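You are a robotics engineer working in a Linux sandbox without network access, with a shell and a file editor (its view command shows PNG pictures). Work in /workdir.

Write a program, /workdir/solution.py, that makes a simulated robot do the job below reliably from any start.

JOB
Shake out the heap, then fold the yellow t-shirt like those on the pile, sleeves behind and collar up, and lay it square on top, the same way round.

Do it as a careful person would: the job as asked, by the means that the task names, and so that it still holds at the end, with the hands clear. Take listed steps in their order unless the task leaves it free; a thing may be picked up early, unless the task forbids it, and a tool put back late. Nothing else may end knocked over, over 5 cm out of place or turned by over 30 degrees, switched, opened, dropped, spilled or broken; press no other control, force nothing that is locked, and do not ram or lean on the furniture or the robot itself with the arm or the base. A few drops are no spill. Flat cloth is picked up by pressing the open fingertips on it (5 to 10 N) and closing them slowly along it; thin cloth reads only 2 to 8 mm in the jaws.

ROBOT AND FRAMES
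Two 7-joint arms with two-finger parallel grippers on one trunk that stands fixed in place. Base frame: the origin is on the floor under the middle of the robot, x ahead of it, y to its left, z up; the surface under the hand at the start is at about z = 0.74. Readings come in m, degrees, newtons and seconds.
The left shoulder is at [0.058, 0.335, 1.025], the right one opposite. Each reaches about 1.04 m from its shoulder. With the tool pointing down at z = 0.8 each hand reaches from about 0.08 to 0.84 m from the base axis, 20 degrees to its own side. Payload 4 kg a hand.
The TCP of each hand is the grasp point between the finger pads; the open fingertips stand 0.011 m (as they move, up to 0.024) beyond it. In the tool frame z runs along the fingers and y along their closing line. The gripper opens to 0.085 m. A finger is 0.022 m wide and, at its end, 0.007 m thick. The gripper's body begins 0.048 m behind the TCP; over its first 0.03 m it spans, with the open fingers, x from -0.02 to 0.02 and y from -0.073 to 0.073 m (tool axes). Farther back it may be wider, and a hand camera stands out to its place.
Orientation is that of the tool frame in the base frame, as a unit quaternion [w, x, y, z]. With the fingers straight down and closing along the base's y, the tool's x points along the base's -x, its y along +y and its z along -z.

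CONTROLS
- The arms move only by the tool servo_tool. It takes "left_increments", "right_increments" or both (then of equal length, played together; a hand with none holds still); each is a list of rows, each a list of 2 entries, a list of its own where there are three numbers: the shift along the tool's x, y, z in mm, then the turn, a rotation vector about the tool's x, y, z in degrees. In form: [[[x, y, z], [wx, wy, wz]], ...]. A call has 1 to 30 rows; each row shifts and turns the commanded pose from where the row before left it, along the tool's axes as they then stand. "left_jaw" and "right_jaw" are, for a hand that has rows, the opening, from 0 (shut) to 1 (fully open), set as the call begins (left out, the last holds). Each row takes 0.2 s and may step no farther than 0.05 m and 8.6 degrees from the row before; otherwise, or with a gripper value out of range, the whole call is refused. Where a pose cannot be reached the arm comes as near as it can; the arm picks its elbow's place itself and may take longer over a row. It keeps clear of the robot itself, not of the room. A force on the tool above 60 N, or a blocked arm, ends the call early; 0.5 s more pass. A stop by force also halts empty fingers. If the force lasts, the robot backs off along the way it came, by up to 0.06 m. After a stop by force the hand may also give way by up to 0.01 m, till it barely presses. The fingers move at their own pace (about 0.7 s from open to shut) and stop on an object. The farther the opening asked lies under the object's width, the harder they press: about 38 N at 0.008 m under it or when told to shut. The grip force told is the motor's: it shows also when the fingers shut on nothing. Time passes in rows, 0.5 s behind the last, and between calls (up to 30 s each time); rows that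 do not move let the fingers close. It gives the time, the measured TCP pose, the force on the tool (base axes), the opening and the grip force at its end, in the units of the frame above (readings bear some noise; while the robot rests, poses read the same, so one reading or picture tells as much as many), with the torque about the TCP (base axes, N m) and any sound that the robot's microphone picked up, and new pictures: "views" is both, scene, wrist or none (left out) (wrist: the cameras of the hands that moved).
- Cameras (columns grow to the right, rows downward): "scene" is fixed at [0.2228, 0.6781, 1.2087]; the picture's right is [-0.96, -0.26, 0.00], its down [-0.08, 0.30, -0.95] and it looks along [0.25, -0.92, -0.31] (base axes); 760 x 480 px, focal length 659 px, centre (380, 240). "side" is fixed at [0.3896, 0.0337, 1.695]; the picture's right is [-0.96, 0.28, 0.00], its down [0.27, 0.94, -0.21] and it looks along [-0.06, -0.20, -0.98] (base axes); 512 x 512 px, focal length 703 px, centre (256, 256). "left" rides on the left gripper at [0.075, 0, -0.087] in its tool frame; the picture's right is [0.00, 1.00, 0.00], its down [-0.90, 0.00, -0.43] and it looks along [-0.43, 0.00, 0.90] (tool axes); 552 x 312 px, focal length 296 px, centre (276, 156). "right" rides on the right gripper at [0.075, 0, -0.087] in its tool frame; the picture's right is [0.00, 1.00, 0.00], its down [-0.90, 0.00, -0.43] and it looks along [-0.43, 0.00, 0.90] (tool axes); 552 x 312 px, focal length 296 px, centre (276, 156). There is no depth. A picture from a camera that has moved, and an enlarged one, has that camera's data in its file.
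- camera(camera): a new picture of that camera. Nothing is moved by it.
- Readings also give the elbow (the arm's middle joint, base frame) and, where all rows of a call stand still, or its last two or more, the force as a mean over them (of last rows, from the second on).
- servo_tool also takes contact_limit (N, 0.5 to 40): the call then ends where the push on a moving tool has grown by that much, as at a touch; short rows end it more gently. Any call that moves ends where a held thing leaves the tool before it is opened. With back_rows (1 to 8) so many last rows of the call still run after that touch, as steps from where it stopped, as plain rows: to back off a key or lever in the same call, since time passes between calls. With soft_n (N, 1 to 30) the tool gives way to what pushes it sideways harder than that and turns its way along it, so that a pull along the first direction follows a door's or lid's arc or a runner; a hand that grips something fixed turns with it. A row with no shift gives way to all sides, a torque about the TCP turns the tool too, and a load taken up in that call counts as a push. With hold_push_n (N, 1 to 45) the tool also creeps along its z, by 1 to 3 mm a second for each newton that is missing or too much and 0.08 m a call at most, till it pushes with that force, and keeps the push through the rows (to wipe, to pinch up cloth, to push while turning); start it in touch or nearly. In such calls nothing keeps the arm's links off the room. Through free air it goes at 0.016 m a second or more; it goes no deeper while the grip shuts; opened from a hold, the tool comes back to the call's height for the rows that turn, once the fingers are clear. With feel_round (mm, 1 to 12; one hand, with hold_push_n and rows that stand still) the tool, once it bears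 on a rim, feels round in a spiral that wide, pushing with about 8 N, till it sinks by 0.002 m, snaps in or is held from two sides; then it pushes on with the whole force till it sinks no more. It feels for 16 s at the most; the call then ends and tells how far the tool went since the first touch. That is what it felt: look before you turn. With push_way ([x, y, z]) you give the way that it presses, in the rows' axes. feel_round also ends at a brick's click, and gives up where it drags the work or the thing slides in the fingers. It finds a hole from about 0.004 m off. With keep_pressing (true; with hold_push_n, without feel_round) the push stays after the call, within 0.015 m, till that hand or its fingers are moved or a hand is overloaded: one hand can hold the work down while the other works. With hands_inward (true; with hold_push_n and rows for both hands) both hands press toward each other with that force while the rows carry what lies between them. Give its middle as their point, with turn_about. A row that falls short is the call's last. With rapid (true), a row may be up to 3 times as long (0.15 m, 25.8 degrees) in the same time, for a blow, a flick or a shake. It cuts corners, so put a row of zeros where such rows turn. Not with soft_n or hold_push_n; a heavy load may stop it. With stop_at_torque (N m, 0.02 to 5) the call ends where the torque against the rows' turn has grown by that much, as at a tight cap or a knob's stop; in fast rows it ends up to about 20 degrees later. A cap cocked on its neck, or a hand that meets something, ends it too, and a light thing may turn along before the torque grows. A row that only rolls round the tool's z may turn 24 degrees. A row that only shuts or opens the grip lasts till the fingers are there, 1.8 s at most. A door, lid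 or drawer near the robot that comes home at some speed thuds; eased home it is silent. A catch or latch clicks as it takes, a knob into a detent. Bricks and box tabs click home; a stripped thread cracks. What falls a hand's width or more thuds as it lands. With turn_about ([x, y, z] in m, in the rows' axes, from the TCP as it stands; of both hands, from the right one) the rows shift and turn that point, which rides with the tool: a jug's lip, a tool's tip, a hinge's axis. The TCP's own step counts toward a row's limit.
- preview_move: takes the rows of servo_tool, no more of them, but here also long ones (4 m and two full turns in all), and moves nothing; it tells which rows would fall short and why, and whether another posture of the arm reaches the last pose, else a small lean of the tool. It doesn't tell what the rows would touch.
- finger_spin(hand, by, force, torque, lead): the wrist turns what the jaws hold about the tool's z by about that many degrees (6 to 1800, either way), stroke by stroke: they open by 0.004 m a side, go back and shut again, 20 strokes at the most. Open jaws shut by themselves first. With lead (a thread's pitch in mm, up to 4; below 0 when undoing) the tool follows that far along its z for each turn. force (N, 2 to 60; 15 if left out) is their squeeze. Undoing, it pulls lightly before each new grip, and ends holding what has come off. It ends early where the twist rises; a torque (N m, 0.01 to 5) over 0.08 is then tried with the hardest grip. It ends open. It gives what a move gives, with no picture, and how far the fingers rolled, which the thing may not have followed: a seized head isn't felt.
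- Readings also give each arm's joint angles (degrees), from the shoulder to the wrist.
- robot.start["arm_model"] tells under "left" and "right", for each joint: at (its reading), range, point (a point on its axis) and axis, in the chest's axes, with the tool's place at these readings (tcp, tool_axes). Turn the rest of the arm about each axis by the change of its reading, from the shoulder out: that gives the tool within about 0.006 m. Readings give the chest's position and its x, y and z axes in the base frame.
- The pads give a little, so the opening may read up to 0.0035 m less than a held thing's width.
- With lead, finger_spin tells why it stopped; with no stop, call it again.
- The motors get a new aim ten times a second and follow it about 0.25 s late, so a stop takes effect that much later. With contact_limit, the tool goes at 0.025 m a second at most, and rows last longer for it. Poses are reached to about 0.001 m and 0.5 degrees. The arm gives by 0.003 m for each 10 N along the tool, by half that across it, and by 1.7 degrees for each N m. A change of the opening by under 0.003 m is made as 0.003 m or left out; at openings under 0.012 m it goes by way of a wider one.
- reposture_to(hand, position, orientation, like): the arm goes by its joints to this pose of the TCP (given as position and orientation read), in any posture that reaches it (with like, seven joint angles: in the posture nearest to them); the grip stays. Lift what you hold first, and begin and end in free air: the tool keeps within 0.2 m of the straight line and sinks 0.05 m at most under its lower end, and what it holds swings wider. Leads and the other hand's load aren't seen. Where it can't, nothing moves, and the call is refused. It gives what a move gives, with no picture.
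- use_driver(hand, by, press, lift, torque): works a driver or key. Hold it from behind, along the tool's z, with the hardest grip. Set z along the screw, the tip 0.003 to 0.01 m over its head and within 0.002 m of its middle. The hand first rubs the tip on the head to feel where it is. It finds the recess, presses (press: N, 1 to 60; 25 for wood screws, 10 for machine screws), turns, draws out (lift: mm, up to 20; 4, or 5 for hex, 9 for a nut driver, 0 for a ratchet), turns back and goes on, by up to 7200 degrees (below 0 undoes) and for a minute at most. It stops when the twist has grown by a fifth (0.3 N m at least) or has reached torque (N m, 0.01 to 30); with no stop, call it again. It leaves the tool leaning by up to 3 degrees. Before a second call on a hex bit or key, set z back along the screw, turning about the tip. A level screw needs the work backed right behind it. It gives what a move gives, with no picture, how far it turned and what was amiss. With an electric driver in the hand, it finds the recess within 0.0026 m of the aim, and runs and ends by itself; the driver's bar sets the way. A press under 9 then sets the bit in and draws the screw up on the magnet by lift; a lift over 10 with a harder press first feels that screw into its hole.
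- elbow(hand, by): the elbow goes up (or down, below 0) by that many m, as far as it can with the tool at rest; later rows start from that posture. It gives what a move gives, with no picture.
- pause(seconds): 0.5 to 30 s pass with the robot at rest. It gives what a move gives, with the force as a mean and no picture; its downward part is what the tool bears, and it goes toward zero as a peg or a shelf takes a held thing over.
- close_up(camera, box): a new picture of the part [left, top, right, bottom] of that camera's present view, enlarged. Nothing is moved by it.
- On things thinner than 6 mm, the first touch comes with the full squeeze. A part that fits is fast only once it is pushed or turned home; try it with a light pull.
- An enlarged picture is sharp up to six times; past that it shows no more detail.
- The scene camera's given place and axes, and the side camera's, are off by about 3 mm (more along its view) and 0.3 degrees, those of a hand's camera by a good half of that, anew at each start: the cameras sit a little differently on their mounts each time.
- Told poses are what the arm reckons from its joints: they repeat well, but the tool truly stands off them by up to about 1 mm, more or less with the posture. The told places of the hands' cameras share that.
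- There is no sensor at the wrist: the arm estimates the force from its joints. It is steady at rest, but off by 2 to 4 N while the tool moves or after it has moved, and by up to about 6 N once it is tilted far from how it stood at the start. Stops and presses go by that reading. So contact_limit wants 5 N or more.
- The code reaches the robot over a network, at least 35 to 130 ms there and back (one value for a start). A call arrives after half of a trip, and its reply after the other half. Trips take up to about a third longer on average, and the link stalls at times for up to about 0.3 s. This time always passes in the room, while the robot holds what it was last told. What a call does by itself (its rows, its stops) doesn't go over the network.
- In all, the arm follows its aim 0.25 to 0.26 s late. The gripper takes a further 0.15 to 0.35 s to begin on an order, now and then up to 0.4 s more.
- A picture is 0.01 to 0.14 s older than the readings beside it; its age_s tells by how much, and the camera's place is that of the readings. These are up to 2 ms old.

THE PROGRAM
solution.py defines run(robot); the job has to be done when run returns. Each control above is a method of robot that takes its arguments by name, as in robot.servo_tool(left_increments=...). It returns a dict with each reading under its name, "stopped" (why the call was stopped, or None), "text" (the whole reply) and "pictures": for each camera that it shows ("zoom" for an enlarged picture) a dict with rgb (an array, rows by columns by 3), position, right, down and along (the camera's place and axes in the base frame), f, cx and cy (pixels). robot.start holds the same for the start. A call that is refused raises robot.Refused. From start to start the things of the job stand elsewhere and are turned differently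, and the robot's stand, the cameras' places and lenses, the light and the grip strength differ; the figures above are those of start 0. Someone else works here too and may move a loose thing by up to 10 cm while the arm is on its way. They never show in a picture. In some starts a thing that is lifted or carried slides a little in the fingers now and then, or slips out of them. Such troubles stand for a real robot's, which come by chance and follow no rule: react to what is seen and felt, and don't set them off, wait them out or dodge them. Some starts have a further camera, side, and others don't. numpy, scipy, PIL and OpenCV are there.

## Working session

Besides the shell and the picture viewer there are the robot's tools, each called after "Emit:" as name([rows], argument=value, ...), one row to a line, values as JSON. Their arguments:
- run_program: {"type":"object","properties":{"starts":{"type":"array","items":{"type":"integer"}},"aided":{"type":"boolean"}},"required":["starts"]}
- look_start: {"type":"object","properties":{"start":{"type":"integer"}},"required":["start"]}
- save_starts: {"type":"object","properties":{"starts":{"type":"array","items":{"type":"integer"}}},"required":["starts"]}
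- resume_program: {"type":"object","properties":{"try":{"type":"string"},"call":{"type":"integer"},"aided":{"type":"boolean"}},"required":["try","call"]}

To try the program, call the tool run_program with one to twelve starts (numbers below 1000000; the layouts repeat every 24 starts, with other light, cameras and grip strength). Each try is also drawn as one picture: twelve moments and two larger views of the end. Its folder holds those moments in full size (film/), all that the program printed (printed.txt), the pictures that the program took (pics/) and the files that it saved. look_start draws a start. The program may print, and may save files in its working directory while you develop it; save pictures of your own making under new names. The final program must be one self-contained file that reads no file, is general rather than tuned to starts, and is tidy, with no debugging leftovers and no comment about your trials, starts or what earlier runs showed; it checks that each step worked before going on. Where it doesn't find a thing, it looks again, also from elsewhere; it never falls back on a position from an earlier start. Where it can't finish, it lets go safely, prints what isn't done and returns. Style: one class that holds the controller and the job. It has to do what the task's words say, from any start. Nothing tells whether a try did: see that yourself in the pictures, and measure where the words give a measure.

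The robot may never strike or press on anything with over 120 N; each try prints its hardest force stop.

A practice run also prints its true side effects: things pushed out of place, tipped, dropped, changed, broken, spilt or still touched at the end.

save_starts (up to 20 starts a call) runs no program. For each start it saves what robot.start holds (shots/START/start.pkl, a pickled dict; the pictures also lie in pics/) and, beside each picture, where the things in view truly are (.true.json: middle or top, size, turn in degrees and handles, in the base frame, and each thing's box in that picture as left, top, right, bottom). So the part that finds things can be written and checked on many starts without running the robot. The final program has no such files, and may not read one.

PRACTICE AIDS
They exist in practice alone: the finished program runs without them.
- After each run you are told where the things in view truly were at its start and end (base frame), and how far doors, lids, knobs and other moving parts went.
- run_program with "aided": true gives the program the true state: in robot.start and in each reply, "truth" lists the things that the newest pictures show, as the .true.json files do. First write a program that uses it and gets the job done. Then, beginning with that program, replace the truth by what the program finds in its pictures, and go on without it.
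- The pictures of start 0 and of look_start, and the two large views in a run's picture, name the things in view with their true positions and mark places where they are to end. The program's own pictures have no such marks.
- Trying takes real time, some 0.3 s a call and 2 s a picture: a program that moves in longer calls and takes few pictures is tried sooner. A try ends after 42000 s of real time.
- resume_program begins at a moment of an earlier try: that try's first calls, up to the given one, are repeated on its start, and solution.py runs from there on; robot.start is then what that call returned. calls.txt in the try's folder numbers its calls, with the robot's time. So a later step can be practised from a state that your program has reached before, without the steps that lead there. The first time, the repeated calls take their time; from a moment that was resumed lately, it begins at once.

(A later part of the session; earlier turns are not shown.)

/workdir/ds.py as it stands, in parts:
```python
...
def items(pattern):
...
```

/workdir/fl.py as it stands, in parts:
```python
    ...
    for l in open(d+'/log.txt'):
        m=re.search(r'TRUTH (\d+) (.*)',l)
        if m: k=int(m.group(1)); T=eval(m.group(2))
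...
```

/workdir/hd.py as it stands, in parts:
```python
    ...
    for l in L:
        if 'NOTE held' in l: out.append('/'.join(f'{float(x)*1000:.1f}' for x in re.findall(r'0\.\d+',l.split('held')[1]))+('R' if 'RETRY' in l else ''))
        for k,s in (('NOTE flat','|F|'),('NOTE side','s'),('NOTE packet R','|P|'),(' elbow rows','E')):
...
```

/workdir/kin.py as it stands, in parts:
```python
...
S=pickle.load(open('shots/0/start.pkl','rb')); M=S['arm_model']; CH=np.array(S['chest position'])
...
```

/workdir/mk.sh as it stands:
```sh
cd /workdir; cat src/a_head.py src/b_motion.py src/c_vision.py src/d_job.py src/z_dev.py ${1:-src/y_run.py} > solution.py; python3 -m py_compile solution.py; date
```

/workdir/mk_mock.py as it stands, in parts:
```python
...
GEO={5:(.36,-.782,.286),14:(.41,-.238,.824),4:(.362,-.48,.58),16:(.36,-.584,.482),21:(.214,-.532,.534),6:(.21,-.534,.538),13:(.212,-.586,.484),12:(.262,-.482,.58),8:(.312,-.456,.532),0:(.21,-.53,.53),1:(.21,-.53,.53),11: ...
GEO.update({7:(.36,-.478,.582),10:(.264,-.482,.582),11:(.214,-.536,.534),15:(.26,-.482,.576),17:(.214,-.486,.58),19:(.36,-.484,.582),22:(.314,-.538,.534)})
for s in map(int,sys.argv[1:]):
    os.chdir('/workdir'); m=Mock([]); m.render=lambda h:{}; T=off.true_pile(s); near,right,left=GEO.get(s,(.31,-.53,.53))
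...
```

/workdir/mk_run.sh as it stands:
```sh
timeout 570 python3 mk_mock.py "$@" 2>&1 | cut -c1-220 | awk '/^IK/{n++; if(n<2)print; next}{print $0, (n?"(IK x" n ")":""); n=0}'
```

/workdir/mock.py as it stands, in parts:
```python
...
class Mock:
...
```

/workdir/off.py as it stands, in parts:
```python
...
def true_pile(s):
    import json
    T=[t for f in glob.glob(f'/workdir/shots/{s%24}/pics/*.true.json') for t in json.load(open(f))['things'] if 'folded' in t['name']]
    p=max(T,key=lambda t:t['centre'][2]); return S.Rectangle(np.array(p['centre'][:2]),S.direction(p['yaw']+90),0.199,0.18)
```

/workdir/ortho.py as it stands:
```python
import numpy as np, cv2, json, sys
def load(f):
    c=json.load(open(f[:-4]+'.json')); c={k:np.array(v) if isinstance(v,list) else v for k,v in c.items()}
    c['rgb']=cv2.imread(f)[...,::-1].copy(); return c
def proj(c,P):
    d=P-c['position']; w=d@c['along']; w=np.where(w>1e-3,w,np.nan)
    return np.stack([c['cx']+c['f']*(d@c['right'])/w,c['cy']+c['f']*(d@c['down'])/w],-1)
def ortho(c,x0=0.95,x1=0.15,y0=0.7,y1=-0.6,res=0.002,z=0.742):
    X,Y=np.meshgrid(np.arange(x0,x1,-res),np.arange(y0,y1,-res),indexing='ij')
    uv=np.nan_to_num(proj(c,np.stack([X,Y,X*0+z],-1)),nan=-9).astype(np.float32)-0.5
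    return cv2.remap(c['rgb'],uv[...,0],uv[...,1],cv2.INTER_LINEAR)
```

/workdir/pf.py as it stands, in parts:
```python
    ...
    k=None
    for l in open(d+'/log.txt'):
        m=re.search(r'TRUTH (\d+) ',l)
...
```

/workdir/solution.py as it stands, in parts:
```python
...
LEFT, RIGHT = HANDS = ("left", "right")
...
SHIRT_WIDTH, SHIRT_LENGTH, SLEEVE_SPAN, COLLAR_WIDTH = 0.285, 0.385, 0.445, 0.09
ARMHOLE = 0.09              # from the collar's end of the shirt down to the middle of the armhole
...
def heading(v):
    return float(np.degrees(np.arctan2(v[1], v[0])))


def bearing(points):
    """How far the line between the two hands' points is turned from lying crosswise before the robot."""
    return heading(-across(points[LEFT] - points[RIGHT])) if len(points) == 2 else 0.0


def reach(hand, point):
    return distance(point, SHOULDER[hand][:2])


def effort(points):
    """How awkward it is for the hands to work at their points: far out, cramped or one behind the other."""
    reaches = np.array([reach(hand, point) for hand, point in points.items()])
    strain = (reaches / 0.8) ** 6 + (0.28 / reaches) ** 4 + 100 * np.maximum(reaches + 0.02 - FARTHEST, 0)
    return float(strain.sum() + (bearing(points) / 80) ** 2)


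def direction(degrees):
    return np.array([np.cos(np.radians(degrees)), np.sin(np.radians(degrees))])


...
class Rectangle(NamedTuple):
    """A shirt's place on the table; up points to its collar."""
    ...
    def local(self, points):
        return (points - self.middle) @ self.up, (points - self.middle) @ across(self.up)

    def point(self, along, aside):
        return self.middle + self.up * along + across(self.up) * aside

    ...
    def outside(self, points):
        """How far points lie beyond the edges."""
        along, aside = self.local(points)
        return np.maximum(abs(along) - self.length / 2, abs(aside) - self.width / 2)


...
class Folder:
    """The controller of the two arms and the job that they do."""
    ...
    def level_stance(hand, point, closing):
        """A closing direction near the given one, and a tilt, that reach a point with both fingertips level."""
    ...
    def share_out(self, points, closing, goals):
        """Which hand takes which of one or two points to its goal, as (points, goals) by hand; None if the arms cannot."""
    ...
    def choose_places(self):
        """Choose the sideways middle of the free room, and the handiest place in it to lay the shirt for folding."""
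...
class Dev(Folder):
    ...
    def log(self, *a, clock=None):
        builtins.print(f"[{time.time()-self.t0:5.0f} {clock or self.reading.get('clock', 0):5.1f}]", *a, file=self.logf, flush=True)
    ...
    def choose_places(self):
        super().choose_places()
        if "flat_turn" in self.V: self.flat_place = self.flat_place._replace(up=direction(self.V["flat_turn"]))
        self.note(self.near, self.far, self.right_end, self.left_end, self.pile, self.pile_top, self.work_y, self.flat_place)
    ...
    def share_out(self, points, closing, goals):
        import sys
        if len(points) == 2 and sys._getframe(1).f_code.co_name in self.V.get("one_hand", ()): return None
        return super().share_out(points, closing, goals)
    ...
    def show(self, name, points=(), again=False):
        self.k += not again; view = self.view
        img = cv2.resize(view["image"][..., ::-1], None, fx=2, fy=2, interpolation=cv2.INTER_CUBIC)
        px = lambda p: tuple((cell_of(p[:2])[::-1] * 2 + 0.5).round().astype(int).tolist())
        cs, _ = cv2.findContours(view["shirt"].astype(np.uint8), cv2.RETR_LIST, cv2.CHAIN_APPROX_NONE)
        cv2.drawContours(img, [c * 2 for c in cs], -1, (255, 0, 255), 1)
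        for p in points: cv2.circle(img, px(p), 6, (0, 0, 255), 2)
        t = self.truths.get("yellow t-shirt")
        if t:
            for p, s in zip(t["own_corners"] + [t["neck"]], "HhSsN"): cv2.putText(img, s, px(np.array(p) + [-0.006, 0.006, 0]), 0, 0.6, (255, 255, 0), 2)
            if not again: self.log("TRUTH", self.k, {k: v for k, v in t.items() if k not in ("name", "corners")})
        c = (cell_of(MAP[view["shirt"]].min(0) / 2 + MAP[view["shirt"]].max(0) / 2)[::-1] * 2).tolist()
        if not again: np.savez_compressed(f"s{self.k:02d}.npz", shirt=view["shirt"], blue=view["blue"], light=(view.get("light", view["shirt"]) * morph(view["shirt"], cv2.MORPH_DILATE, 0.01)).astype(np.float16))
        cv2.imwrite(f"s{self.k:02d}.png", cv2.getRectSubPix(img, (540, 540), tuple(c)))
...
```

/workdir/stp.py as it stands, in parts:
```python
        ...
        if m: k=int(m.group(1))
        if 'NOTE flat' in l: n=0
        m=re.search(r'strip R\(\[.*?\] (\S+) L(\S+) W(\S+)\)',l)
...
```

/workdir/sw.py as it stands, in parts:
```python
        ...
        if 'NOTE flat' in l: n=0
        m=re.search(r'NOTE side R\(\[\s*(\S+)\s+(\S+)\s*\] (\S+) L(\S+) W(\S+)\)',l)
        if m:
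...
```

View /workdir/v/pk.png

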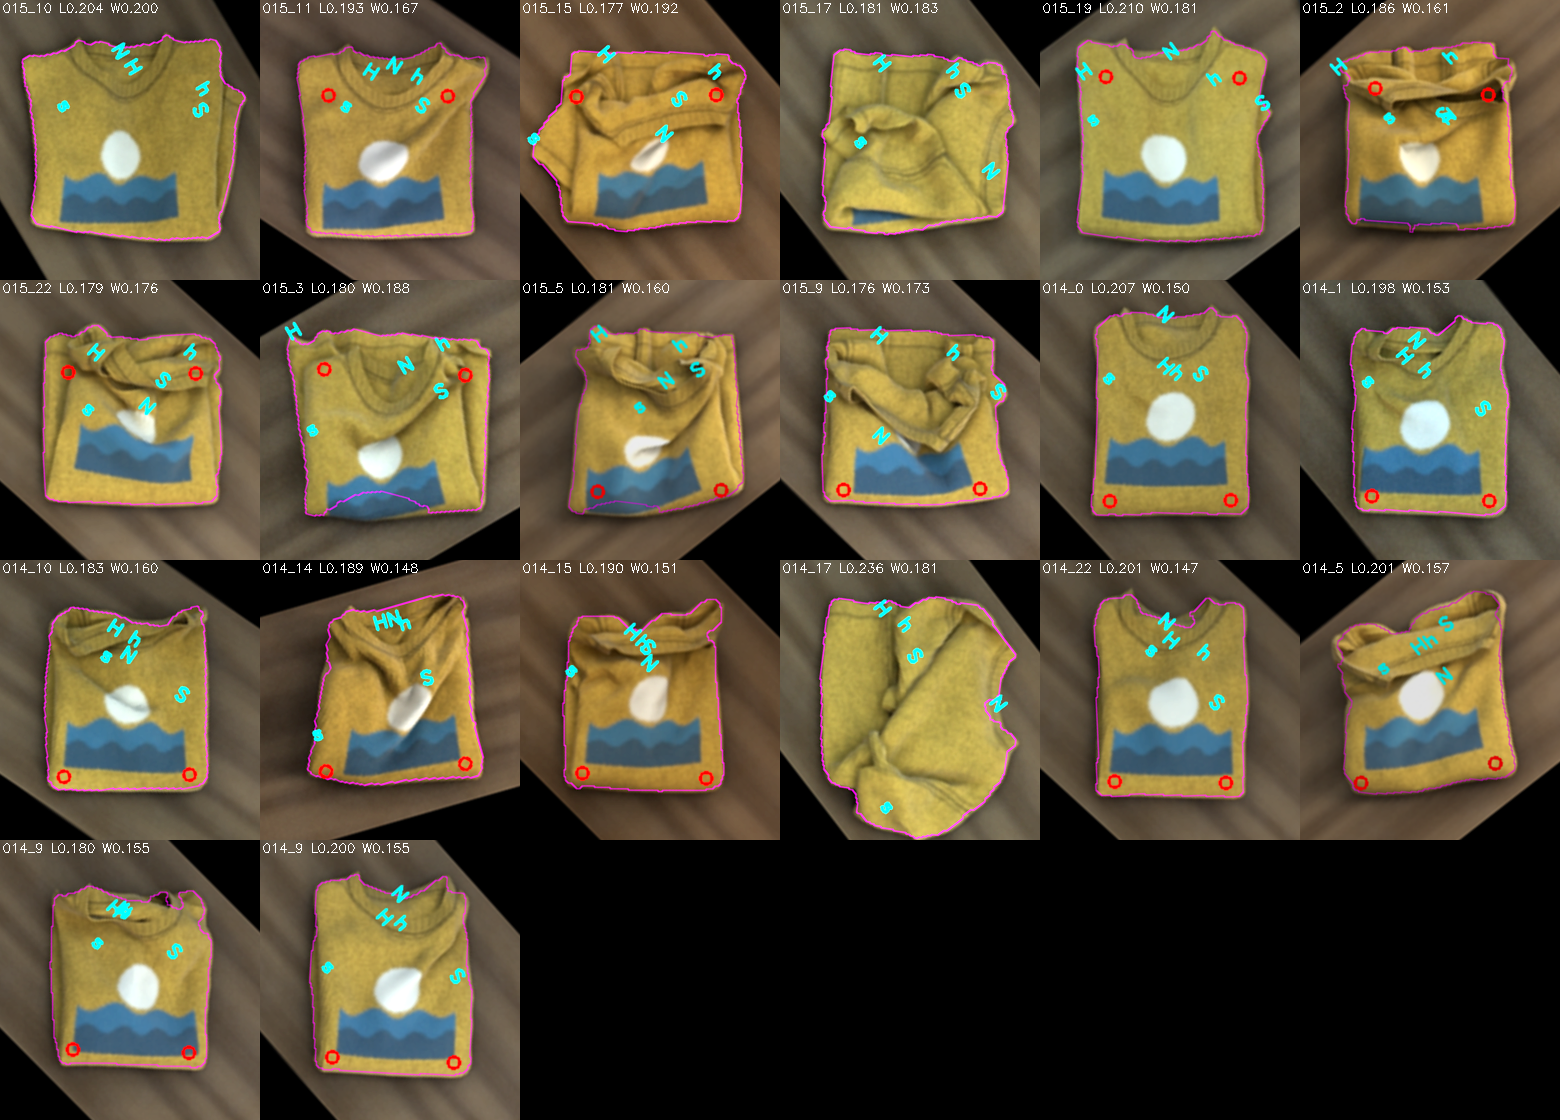

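View /workdir/v/end.png

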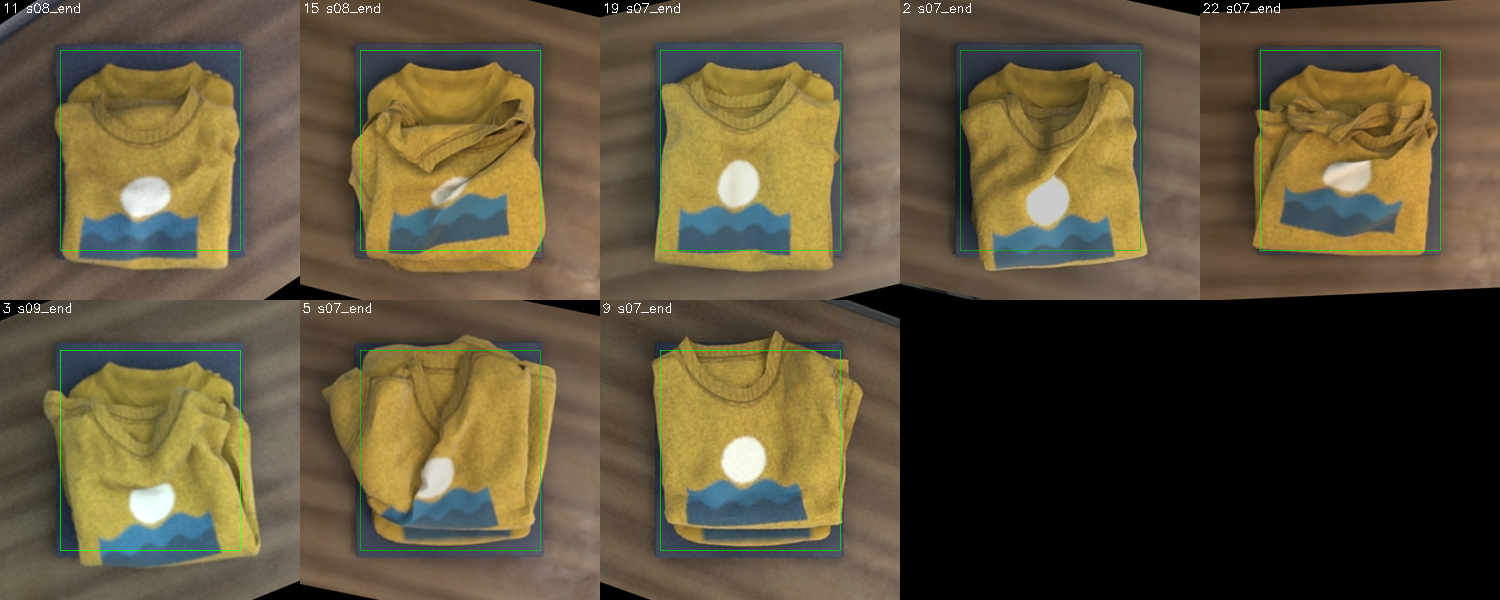

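View /workdir/v/stp.png

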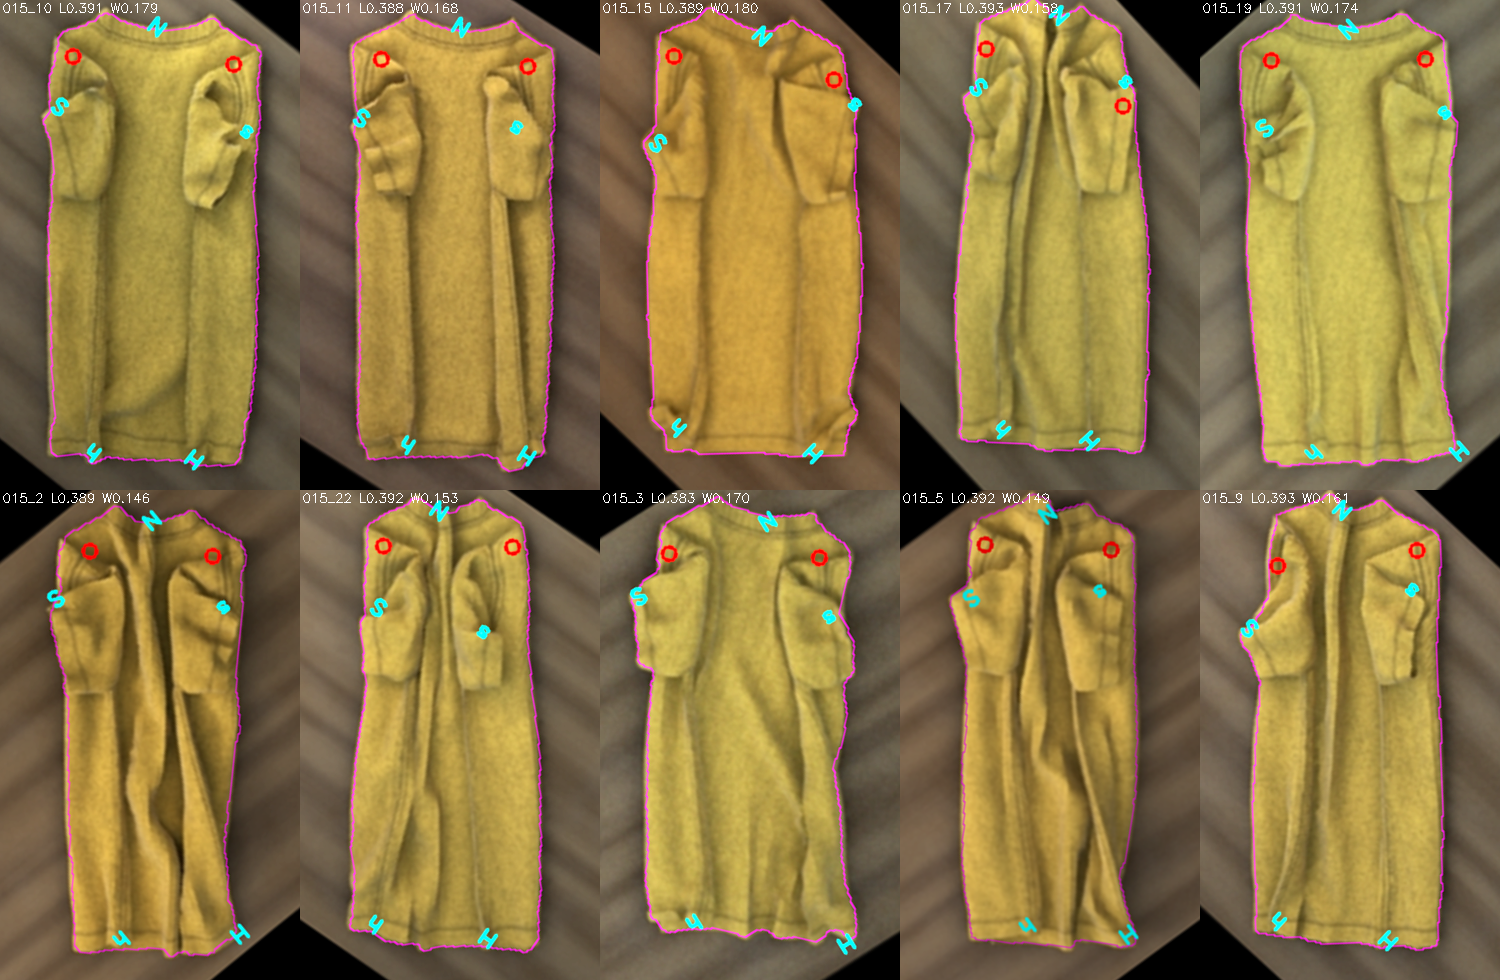

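```bash
cd /workdir; cat > hc.py <<'E'
"""hem corners of the strips by heading: hc.py glob..."""
import sys,glob,re,numpy as np
import solution as S
for g in sys.argv[1:]:
  for d in sorted(glob.glob('runs/'+g)):
    n=0; P=[]; flat=False; held=[]
    for l in open(d+'/log.txt'):
        m=re.search(r'TRUTH (\d+) (.*)',l)
        if m: T=eval(m.group(2))
        if 'NOTE flat' in l: n=0; P=[]; flat=True; held=[]
        if 'PINCH' in l: P.append(eval(l.split('PINCH')[1]))
        if 'NOTE held' in l: held.append('/'.join(f'{float(x)*1000:.1f}' for x in re.findall(r'0\.\d+',l.split('held')[1])))
        m=re.search(r'NOTE side R\(\[\s*(\S+)\s+(\S+)\s*\] (\S+) L(\S+) W(\S+)\)',l)
        if m:
            n+=1
            if n==2:
                x,y,h,L,W=map(float,m.groups()); R=S.Rectangle(np.array([x,y]),S.direction(h),L,W)
                c=np.array(T['own_corners']); a,b=R.local(c[:,:2])
                two=[(p,w) for p,w in zip(P,held) if len(p)==2]
                print(d[5:].replace('start','').ljust(7),f'{h:6.0f} x{x:.2f} y{y:5.2f}',' '.join(f'({(a[i]+L/2)*1e3:3.0f},{b[i]*1e3:3.0f})' for i in (1,0)),' | '.join(' '.join(f'{k}{v[1]}:{v[2]}' for k,v in p.items())+' '+w for p,w in two))
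E
python3 hc.py '012_*' '013_*' '014_*' '015_*' | sort -k2 -n; grep -n "NOTE 0\.\|#1[0-2] " runs/015_start19/log.txt | cut -c1-200 | head
```

```text
9:[   88  25.0] NOTE 0.362 0.934 -0.484 0.582 R([ 0.639 -0.221] -13.7 L0.186 W0.174) 0.786 0.16 R([0.602 0.16 ] 145.0 L0.385 W0.285)
15:[  120  35.1] #11 servo_tool rows=7 {'rapid': True} | l 0.6237 0.1964 0.8674 E 0.38 0.42 1.28 F -1.3 -0.5 1.6 w 30.1 | r 0.6849 0.0168 0.8705 E 0.40 -0.15 1.20 F -0.6 0.2 0.1 w 29.6 
16:[  160  36.5] #12 servo_tool rows=4 {} | l 0.6228 0.1960 0.7672 E 0.41 0.42 1.24 F -0.9 -1.2 1.7 w 30.1 | r 0.6854 0.0183 0.7699 E 0.42 -0.14 1.15 F 0.8 0.1 3.3 w 30.1 Traceback (most recent call last):
  File "/workdir/hc.py", line 18, in <module>
    c=np.array(T['own_corners']); a,b=R.local(c[:,:2])
               ^
NameError: name 'T' is not defined
```

```bash
cd /workdir; sed -i 's/    n=0; P=\[\]; flat=False; held=\[\]/    n=0; P=[]; flat=False; held=[]; T=None/; s/if n==2:/if n==2 and T:/' hc.py; python3 hc.py '011_*' '012_*' '013_*' '014_*' '015_*' | sort -k2 -n;  sed -n 1,14p runs/015_start19/log.txt | cut -c1-160
```

```text
014_10    -147 x0.52 y 0.16 ( 15, 20) (  4,-27) l0:0 r0:0 6.5/4.3 | l0:0 r0:0 2.7/6.7
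015_11    -147 x0.47 y 0.10 ( 11, 48) ( -0,-57) l0:0 r0:0 3.1/3.6 | l0:0 r0:0 3.1/5.9
013_15    -146 x0.50 y 0.18 ( -2, 39) ( -0,-74) r0:0 l0:0 2.4/4.4 | r0:0 l0:0 2.8/3.2
013_7     -144 x0.61 y 0.19 (  9, 43) (  5,-41) r0:0 l0:18 4.0/3.2 | r0:0 l0:0 4.4/3.6
014_7     -144 x0.62 y 0.19 (  8, 10) (  6,-11) l0:21 r0:0 3.6/3.6 | l0:0 r0:0 3.2/3.6
015_10    -144 x0.53 y 0.15 (  1, 42) (  0,-47) l0:0 r0:0 4.3/3.5 | l0:0 r0:0 2.4/4.1
015_22    -144 x0.56 y 0.12 ( 21, 69) (  5,-31) l0:12 r0:0 2.9/3.2 | l0:0 r0:0 3.6/5.2
013_10    -143 x0.52 y 0.16 (  6, 38) ( 10,-60) r0:0 l0:0 6.5/4.3 | r0:0 l0:0 1.9/4.9
014_11    -143 x0.47 y 0.12 ( 13, 10) (  5,-22) l0:0 r0:0 2.5/3.6 | l0:0 r0:0 3.1/3.6
013_22    -142 x0.56 y 0.11 ( 11, 62) (  6,-56) r0:0 l0:15 7.2/4.0 | r0:0 l0:0 4.3/3.2
014_19    -142 x0.61 y 0.20 ( 16, 21) (  8,-18) l0:21 r0:0 4.0/6.1 | l0:0 r0:0 3.5/7.2 | l0:0 r0:0 4.8/3.5
014_22    -142 x0.57 y 0.12 ( 17, 24) (  7, -9) l0:18 r0:0 4.0/3.6 | l0:0 r0:0 2.0/3.6
014_15    -141 x0.52 y 0.18 ( 11, 18) ( -8,-13) l0:0 r0:0 2.8/3.2 | l0:0 r0:0 3.6/5.6
013_19    -140 x0.63 y 0.16 (  4, 50) ( 27,-79) r0:0 l-10:21 3.5/4.0 | r0:0 l0:0 4.0
015_9     -140 x0.54 y 0.03 ( 18, 49) (  6,-49) l0:18 r0:0 4.7/3.1 | l0:0 r0:0 2.1/2.9
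013_11    -138 x0.48 y 0.09 ( 21, 71) (  5,-63) r0:0 l0:0 2.5/3.1 | r0:0 l0:0 3.6/2.0
014_9     -137 x0.53 y 0.06 ( 17, 20) ( 10,-11) l0:6 r0:0 4.4/1.6 | l0:0 r0:0 3.9/3.6
015_15    -137 x0.53 y 0.18 ( 19, 66) ( -3,-54) l0:0 r0:0 4.0/3.6 | l0:0 r0:0 3.2/3.2
013_17    -136 x0.47 y 0.21 (  6, 44) ( 12,-80) r0:0 l0:0 3.1/2.0 | r0:0 l0:0 3.9/2.0
014_9     -134 x0.54 y 0.05 ( 16, -4) (  8,-30) l0:6 r0:0 2.3/3.9 | l0:0 r0:0 3.1/6.0
015_17    -134 x0.49 y 0.20 ( 14, 37) (  6,-40) l0:0 r0:0 4.5/3.6 | l0:0 r0:0 3.1/2.8
013_1     -133 x0.49 y 0.09 ( 21, 57) ( -1,-43) r0:0 l0:0 2.9/3.2 | r0:0 l0:0 6.1/2.9
014_17    -133 x0.49 y 0.20 ( 17,  8) (  2,-16) l0:0 r0:0 3.1/3.9 | l0:0 r0:0 2.8/4.8
013_0     -132 x0.50 y 0.10 (  3, 76) ( -6,-58) r0:0 l0:0 1.6/2.3 | r0:0 l0:0 5.9/2.0
014_0     -132 x0.49 y 0.13 (  8,  7) (  3, -7) l0:0 r0:0 4.0/3.6 | l0:0 r0:0 3.2/4.3
014_1     -130 x0.50 y 0.12 ( 20, 12) (  4,-15) l0:0 r0:0 2.5/2.9 | l0:0 r0:0 4.7/4.0
015_19     143 x0.61 y 0.15 (  9, 52) (  4,-74) r0:0 l0:0 2.9/8.8 | r50:42 l0:0 2.9/4.0
015_2      143 x0.56 y 0.06 ( 15, 37) ( 16,-68) r0:0 l0:0 3.5/6.4 | r30:27 l0:0 2.3/4.1
013_5      144 x0.61 y-0.04 (  8, 58) (  7,-68) l0:0 r0:0 4.0/2.3 | l0:0 r20:24 3.6/3.2
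015_5      144 x0.60 y-0.02 ( 16, 28) (  9,-61) r0:0 l0:0 2.7/4.8 | r30:24 l0:0 3.2/3.2
014_5      147 x0.60 y-0.05 ( 17, 19) (  5,-31) r0:0 l0:0 5.3/4.4 | r20:24 l0:0 2.7/0.8
015_3      149 x0.56 y 0.12 ( 11, 48) ( -8,-87) r0:0 l0:0 3.5/3.5 | r40:30 l0:0 2.9/7.7
014_14     160 x0.67 y 0.34 ( 15,  4) (  6,-24) r30:36 l0:0 2.9/3.6
013_14     166 x0.65 y 0.34 ( 35, 85) ( 25,-45) 
[    0   0.0] NOTE variant {'attempts': 1, 'HALF_STROKE': 0.065}
[   25   8.2] #1 reposture_to rows=0 {'hand': 'left'} 
[   55  16.4] #2 reposture_to rows=0 {'hand': 'right'} 
[   60  17.2] #3 servo_tool rows=1 {'views': 'wrist'} | l 0.4206 0.2797 1.3296 E -0.03 0.30 1.43 F 0.3 -0.8 0.6 w 85.1 | r 0.4208 -0.2801 1.3294 E -0.03 -0.31 1
[   69  20.0] #4 servo_tool rows=4 {'rapid': True} | l 0.3592 0.3295 1.0839 E 0.05 0.33 1.44 F -0.6 -0.8 0.7 w 85.1 | r 0.5568 -0.3808 1.1733 E 0.13 -0.36 1.44 
[   74  21.6] #5 servo_tool rows=1 {'views': 'wrist'} | r 0.5575 -0.3816 1.1720 E 0.13 -0.36 1.44 F 0.2 0.2 1.9 w 85.1 
[   81  23.4] #6 servo_tool rows=2 {'rapid': True} | l 0.3588 0.3294 1.0840 E 0.05 0.33 1.44 F -0.4 -0.3 0.7 w 85.1 | r 0.5569 -0.2227 1.1732 E 0.15 -0.34 1.44 
[   86  25.0] #7 servo_tool rows=1 {'views': 'wrist'} | r 0.5571 -0.2210 1.1732 E 0.15 -0.34 1.44 F 0.4 -0.7 0.0 w 85.1 
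[   88  25.0] NOTE 0.362 0.934 -0.484 0.582 R([ 0.639 -0.221] -13.7 L0.186 W0.174) 0.786 0.16 R([0.602 0.16 ] 145.0 L0.385 W0.285)
[   98  28.9] #8 servo_tool rows=4 {'rapid': True} | l 0.4253 0.1606 1.3407 E 0.07 0.34 1.45 F -0.4 0.0 0.5 w 85.1 | r 0.3598 -0.3391 1.0843 E 0.05 -0.33 1.45 F
[  104  30.5] #9 servo_tool rows=1 {'views': 'wrist'} | l 0.4254 0.1605 1.3405 E 0.07 0.34 1.45 F -0.5 -0.1 0.5 w 85.1 
[  106  30.5] TRUTH 1 {'centre': [0.64, 0.095, 0.774], 'top_z': 0.854, 'own_corners': [[0.537, 0.106, 0.742], [0.623, 0.067, 0.741], [0.694, 0.014, 0.743], [0.6
[  106  30.5] NOTE hem None
[  106  30.5] PINCH {'l': ([0.626, 0.195], 0, 0), 'r': ([0.683, 0.021], 0, 9)}
```

```bash
cd /workdir; cat > cp.py <<'E'
"""break-down of the places by heading"""
import sys,os,time,numpy as np
sys.path.insert(0,'/workdir')
from mock import *
import solution as S, off
from solution import *
src=open('mk_mock.py').read(); exec(src[src.index('GEO='):src.index('for s in map')])
for s in map(int,sys.argv[1:]):
    m=Mock([]); m.render=lambda h:{}; T=off.true_pile(s); near,right,left=GEO.get(s,(.31,-.53,.53))
    self=S.Folder(m); self.near,self.far,self.right_end,self.left_end,self.pile,self.pile_top=near,near+.572,right,left,T._replace(length=.186,width=.174),.789
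    t=time.process_time(); self.choose_places(); t=time.process_time()-t
    hem, neck, half = -SHIRT_LENGTH / 2, SHIRT_LENGTH / 2, SHIRT_WIDTH / 2
    flank = [*np.linspace((hem, half), (0.03, half), 5), (0.03, 0.19), (neck - 0.07, 0.2), (neck, 0.06), (neck + 0.02, 0.05)]
    rim = np.array([(along, side * aside) for along, aside in flank for side in (1, -1)])
    both, sides = np.array([[1, 1], [1, -1]]), np.array([[hem + 0.018, half - 0.013], [neck - ARMHOLE, half + 0.015]])
    moves = [(0.3, 100, both * (hem, half - 0.015), both * (hem, half - 0.015), (0, 1)),
            *((1, 5, sides * side, sides * side * (1, 0.4), (0, 1)) for side in both),
            (1, 5, both * (neck - 0.04, 0.068), both * (hem-.02, 0.068), (1, 0)),
            (1, 5, both * (hem + 0.04, 0.068), both * (hem + 0.04, 0.068), (1, 0))]
    def cost(place):
        points = place.points(rim)
        gaps = np.r_[points.min(0) - (self.near + 0.02, self.right_end + 0.02), (self.far - 0.08, self.left_end - 0.02) - points.max(0), self.pile.outside(points).min() - 0.055]
        efforts = [weight * min(effort(dict(zip(hands, place.points(grips)))) for hands in (HANDS, HANDS[::-1])) for weight, _, grips, *_ in moves]
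        return 1000 * np.maximum(-gaps, 0).sum() + 15 * max(0.025 - gaps[-1], 0) + sum(efforts)
    def hc(place):
        o=[]
        for _, price, grips, goals, closing in moves:
            c=place.point(*closing) - place.middle; p=self.share_out(place.points(grips), c, place.points(goals))
            o.append('X' if not p else str(round(max(np.linalg.norm(self.level_stance(h,q,c)[1]) for h,q in p[0].items()))))
        return '/'.join(o)
    print(s,'near',near,'work_y',round(self.work_y,2),'pile',T.middle.round(2),'chosen',round(heading(self.flat_place.up)),self.flat_place.middle.round(2),f't={t:.1f}')
    for turn in (135,145,160,180,200,215,225):
        pl=min((Rectangle(np.array([self.near + x, self.work_y + y]), direction(turn), SHIRT_LENGTH, SHIRT_WIDTH) for x in np.arange(0.225, 0.29, 0.015) for y in np.arange(-0.1, 0.11, 0.02)),key=cost)
        print('    ',round(heading(pl.up)),pl.middle.round(2),round(cost(pl),1),hc(pl))
E
sh mk.sh; python3 cp.py 0 12 19 2 3 5 14
```

```text
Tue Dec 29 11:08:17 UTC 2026
0 near 0.21 work_y 0.12 pile [ 0.44 -0.27] chosen -135 [0.46 0.12] t=0.4
     135 [0.46 0.12] 4.1 0/0/18/X/0
     145 [0.45 0.1 ] 4.2 X/0/18/0/0
     160 [0.45 0.08] 5.0 X/0/18/0/0
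     180 [0.45 0.1 ] 5.6 0/0/24/0/0
     -160 [0.46 0.14] 4.8 X/0/X/0/18
     -145 [0.45 0.14] 4.2 15/0/0/0/18
     -135 [0.46 0.12] 4.1 18/0/0/0/21
12 near 0.262 work_y 0.11 pile [ 0.54 -0.25] chosen 135 [0.52 0.15] t=0.5
     135 [0.52 0.15] 4.6 3/0/24/0/0
     145 [0.5  0.13] 4.7 X/0/21/0/0
     160 [0.5  0.11] 5.1 X/0/24/0/0
     180 [0.5  0.11] 5.7 3/3/30/0/0
     -160 [0.5  0.15] 4.9 18/0/X/0/21
     -145 [0.5  0.15] 4.6 24/0/0/0/24
     -135 [0.52 0.13] 4.7 27/0/0/0/27
19 near 0.36 work_y 0.16 pile [ 0.64 -0.22] chosen 145 [0.6  0.16] t=0.5
     135 [0.62 0.18] 6.7 21/0/39/0/15
     145 [0.6  0.16] 6.5 18/0/39/0/18
     160 [0.6  0.12] 7.0 15/3/39/0/15
     180 [0.6  0.16] 7.6 24/X/48/0/21
     -160 [0.6 0.2] 7.2 39/15/54/0/36
     -145 [0.6  0.18] 6.8 42/18/0/0/39
     -135 [0.62 0.16] 7.2 48/21/0/0/36
2 near 0.31 work_y 0.08 pile [ 0.49 -0.3 ] chosen 145 [0.55 0.08] t=0.5
     135 [0.56 0.14] 5.0 12/0/27/0/3
     145 [0.55 0.08] 4.8 12/0/27/0/6
     160 [0.55 0.06] 5.2 9/0/27/0/0
     180 [0.55 0.08] 6.1 6/15/X/0/9
     -160 [0.55 0.1 ] 5.2 18/15/X/0/21
     -145 [0.55 0.12] 4.9 27/12/0/0/21
     -135 [0.56 0.04] 5.0 27/21/0/0/24
3 near 0.31 work_y 0.12 pile [ 0.63 -0.27] chosen 145 [0.55 0.14] t=0.5
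     135 [0.56 0.16] 5.3 12/0/33/0/0
     145 [0.55 0.14] 5.2 9/0/33/0/0
     160 [0.55 0.08] 5.6 6/0/27/0/0
     180 [0.55 0.1 ] 6.3 9/X/X/0/12
     -160 [0.55 0.12] 5.3 21/12/X/0/24
     -145 [0.55 0.16] 5.5 33/6/0/0/27
     -135 [0.56 0.14] 5.4 36/12/0/0/33
5 near 0.36 work_y 0.0 pile [ 0.62 -0.52] chosen 145 [0.6 0. ] t=0.5
     135 [0.62 0.02] 5.6 30/0/30/0/24
     145 [0.6 0. ] 5.4 24/0/30/0/21
     160 [ 0.6  -0.02] 6.0 21/X/30/0/21
     180 [0.6 0. ] 7.0 12/X/X/0/12
     -160 [0.6  0.02] 6.0 21/30/X/0/21
     -145 [0.6 0. ] 5.4 24/30/0/0/21
     -135 [ 0.62 -0.02] 5.6 30/30/0/0/24
14 near 0.41 work_y 0.42 pile [0.66 0.03] chosen 160 [0.65 0.36] t=1.1
     135 [0.66 0.4 ] 30.5 30/30/X/39/33
     145 [0.65 0.38] 29.0 30/27/X/27/33
     160 [0.65 0.34] 23.4 X/X/X/15/42
     180 [0.65 0.4 ] 30.5 X/X/X/X/X
     -160 [0.65 0.44] 40.3 X/21/60/X/X
     -145 [0.65 0.42] 37.2 X/21/X/X/X
     -135 [0.66 0.4 ] 39.0 X/24/33/X/X
```

```bash
cd /workdir; cat > pr.py <<'E'
import sys,numpy as np
import solution as S, off
from solution import *
for s in range(24):
    T=off.true_pile(s); o=[]
    for a in (0.06,-0.085):
        p=T.points(np.array([(a,.062),(a,-.062)]))
        d=min((dict(zip(h,p)) for h in (HANDS,HANDS[::-1])),key=effort)
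        o.append(f"{reach(LEFT,d[LEFT]):.3f}/{reach(RIGHT,d[RIGHT]):.3f} b{bearing(d):4.0f}")
    print(s,T.middle.round(2),round(heading(T.up)),*o)
E
python3 pr.py; grep -h "TRUTH end" runs/015_*/log.txt | cut -c1-330
```

```text
0 [ 0.44 -0.27] -25 0.738/0.411 b -25 0.611/0.282 b -25
1 [ 0.41 -0.27] 22 0.649/0.431 b  22 0.629/0.296 b  22
2 [ 0.49 -0.3 ] 12 0.739/0.503 b  12 0.683/0.364 b  12
3 [ 0.63 -0.27] -21 0.863/0.607 b -21 0.729/0.473 b -21
4 [ 0.57 -0.27] -5 0.791/0.562 b  -5 0.683/0.418 b  -5
5 [ 0.62 -0.52] 13 0.989/0.678 b  13 0.937/0.562 b  13
6 [ 0.46 -0.3 ] -7 0.741/0.452 b  -7 0.644/0.307 b  -7
7 [ 0.59 -0.2 ] -15 0.782/0.579 b -15 0.652/0.446 b -15
8 [ 0.58 -0.26] -10 0.806/0.572 b -10 0.688/0.430 b -10
9 [ 0.65 -0.34] 20 0.865/0.669 b  20 0.811/0.539 b  20
10 [ 0.63 -0.23] 10 0.792/0.643 b  10 0.704/0.499 b  10
11 [ 0.59 -0.28] -33 0.853/0.547 b -33 0.711/0.428 b -33
12 [ 0.54 -0.25] -1 0.755/0.539 b  -1 0.656/0.395 b  -1
13 [ 0.56 -0.28] 11 0.770/0.571 b  11 0.699/0.429 b  11
14 [0.66 0.03] -24 0.735/0.690 b -24 0.590/0.603 b -24
15 [ 0.58 -0.2 ] 15 0.729/0.608 b  15 0.654/0.464 b  15
16 [ 0.56 -0.32] -9 0.825/0.551 b  -9 0.715/0.406 b  -9
17 [ 0.49 -0.18] -9 0.685/0.491 b  -9 0.570/0.356 b  -9
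18 [ 0.57 -0.26] -1 0.783/0.568 b  -1 0.682/0.423 b  -1
19 [ 0.64 -0.22] -13 0.827/0.624 b -13 0.698/0.487 b -13
20 [ 0.47 -0.19] 1 0.661/0.482 b   1 0.569/0.340 b   1
21 [ 0.51 -0.29] 31 0.720/0.538 b  31 0.710/0.417 b  31
22 [ 0.66 -0.3 ] -3 0.878/0.660 b  -3 0.768/0.515 b  -3
23 [ 0.57 -0.31] 1 0.817/0.578 b   1 0.725/0.434 b   1
[ 5659 231.5] TRUTH end {'name': 'yellow t-shirt', 'centre': [0.568, -0.259, 0.802], 'corners': [[0.451, -0.274, 0.792], [0.58, -0.369, 0.796], [0.678, -0.226, 0.806], [0.547, -0.148, 0.798]], 'top_z': 0.826, 'own_corners': [[0.643, -0.288, 0.797], [0.607, -0.321, 0.81], [0.582, -0.313, 0.8], [0.627, -0.255, 0.809]], 'lies_open'
[ 5707 225.4] TRUTH end {'name': 'yellow t-shirt', 'centre': [0.542, -0.198, 0.803], 'corners': [[0.46, -0.148, 0.767], [0.497, -0.296, 0.81], [0.649, -0.254, 0.815], [0.595, -0.109, 0.801]], 'top_z': 0.845, 'own_corners': [[0.624, -0.126, 0.79], [0.49, -0.181, 0.791], [0.53, -0.239, 0.798], [0.547, -0.102, 0.782]], 'lies_open':
[ 5565 217.4] TRUTH end {'name': 'yellow t-shirt', 'centre': [0.609, -0.209, 0.803], 'corners': [[0.504, -0.274, 0.794], [0.667, -0.318, 0.804], [0.722, -0.152, 0.805], [0.553, -0.102, 0.802]], 'top_z': 0.83, 'own_corners': [[0.697, -0.157, 0.79], [0.665, -0.265, 0.796], [0.623, -0.303, 0.791], [0.66, -0.158, 0.797]], 'lies_open
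[ 5315 213.7] TRUTH end {'name': 'yellow t-shirt', 'centre': [0.46, -0.31, 0.807], 'corners': [[0.363, -0.264, 0.808], [0.41, -0.417, 0.801], [0.563, -0.353, 0.817], [0.508, -0.204, 0.788]], 'top_z': 0.84, 'own_corners': [[0.508, -0.204, 0.788], [0.519, -0.324, 0.79], [0.487, -0.314, 0.804], [0.48, -0.275, 0.81]], 'lies_open': 0
[ 5362 206.3] TRUTH end {'name': 'yellow t-shirt', 'centre': [0.638, -0.29, 0.808], 'corners': [[0.554, -0.362, 0.794], [0.698, -0.381, 0.811], [0.708, -0.2, 0.796], [0.572, -0.191, 0.809]], 'top_z': 0.856, 'own_corners': [[0.707, -0.249, 0.795], [0.673, -0.357, 0.793], [0.643, -0.332, 0.805], [0.649, -0.241, 0.803]], 'lies_open
[ 5705 233.1] TRUTH end {'name': 'yellow t-shirt', 'centre': [0.603, -0.262, 0.804], 'corners': [[0.498, -0.329, 0.804], [0.638, -0.367, 0.793], [0.728, -0.196, 0.79], [0.555, -0.163, 0.809]], 'top_z': 0.836, 'own_corners': [[0.728, -0.196, 0.79], [0.658, -0.339, 0.793], [0.615, -0.311, 0.8], [0.64, -0.187, 0.795]], 'lies_open':
[ 5327 201.3] TRUTH end {'name': 'yellow t-shirt', 'centre': [0.641, -0.51, 0.8], 'corners': [[0.558, -0.446, 0.798], [0.572, -0.612, 0.802], [0.73, -0.606, 0.777], [0.712, -0.412, 0.772]], 'top_z': 0.836, 'own_corners': [[0.694, -0.428, 0.751], [0.728, -0.557, 0.801], [0.699, -0.579, 0.803], [0.682, -0.394, 0.767]], 'lies_open'
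[ 5114 197.6] TRUTH end {'name': 'yellow t-shirt', 'centre': [0.663, -0.34, 0.801], 'corners': [[0.557, -0.287, 0.801], [0.613, -0.45, 0.801], [0.77, -0.402, 0.792], [0.699, -0.22, 0.809]], 'top_z': 0.84, 'own_corners': [[0.734, -0.299, 0.798], [0.759, -0.368, 0.801], [0.751, -0.414, 0.795], [0.686, -0.29, 0.805]], 'lies_open': 
```

```bash
cd /workdir; grep -E "NOPLAN|NOTE packet|NOTE pile|PINCH" runs/015_start9/log.txt | tail -6 | cut -c1-220; grep -h "TRUTH end" runs/015_*/log.txt | sed 's/.*top_z/top_z/; s/.own_corners.*lies_open/ lies_open/' | cut -c1-300; grep -h "NOTE square" runs/015_*/log.txt; cat runs/015_start19/printed.txt | head -20
```

```text
[ 3861 141.8] PINCH {'r': ([0.481, -0.1], 0, 0), 'l': ([0.388, -0.02], 0, 0)}
[ 4373 163.1] NOTE pile R([ 0.652 -0.34 ] 19.3 L0.186 W0.174) call 71
[ 4387 167.4] NOTE packet fit R([0.646 0.123] 43.0 L0.176 W0.173) 0.005
[ 4387 167.4] NOTE packet R([0.647 0.124] 43.2 L0.176 W0.172)
[ 4387 167.4] NOPLAN the arms have no room {'l': ([0.63, 0.2], [0.67, -0.27]), 'r': ([0.72, 0.11], [0.71, -0.39])}
[ 4387 167.4] PINCH {'l': ([0.546, 0.123], 0, 0), 'r': ([0.639, 0.023], 0, 0)}
top_z': 0.826,  lies_open': 0.25, 'neck': [0.636, -0.303, 0.799]}
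top_z': 0.845,  lies_open': 0.24, 'neck': [0.597, -0.214, 0.817]}
top_z': 0.83,  lies_open': 0.27, 'neck': [0.694, -0.226, 0.79]}
top_z': 0.84,  lies_open': 0.23, 'neck': [0.535, -0.3, 0.793]}
top_z': 0.856,  lies_open': 0.24, 'neck': [0.706, -0.334, 0.833]}
top_z': 0.836,  lies_open': 0.27, 'neck': [0.677, -0.276, 0.793]}
top_z': 0.836,  lies_open': 0.32, 'neck': [0.717, -0.496, 0.806]}
top_z': 0.84,  lies_open': 0.3, 'neck': [0.745, -0.289, 0.796]}
[ 5659 231.5] NOTE square False sun [-0.016  0.008] turn -1.814 waves 1.21 over 0.027
[ 5707 225.4] NOTE square: no print
[ 5565 217.4] NOTE square False sun [-0.004  0.015] turn -2.105 waves 0.984 over 0.03
[ 5315 213.7] NOTE square False sun [-0.023  0.005] turn 8.588 waves 1.113 over 0.026
[ 5362 206.3] NOTE square True sun [0.004 0.005] turn -11.277 waves 1.143 over 0.015
[ 5705 233.1] NOTE square: no print
[ 5327 201.3] NOTE square: no print
[ 5114 197.6] NOTE square False sun [0.021 0.01 ] turn 1.088 waves 1.02 over 0.026
 but not neatly")
<run_path>.GiveUp: the shirt lies on the pile, but not neatly
```

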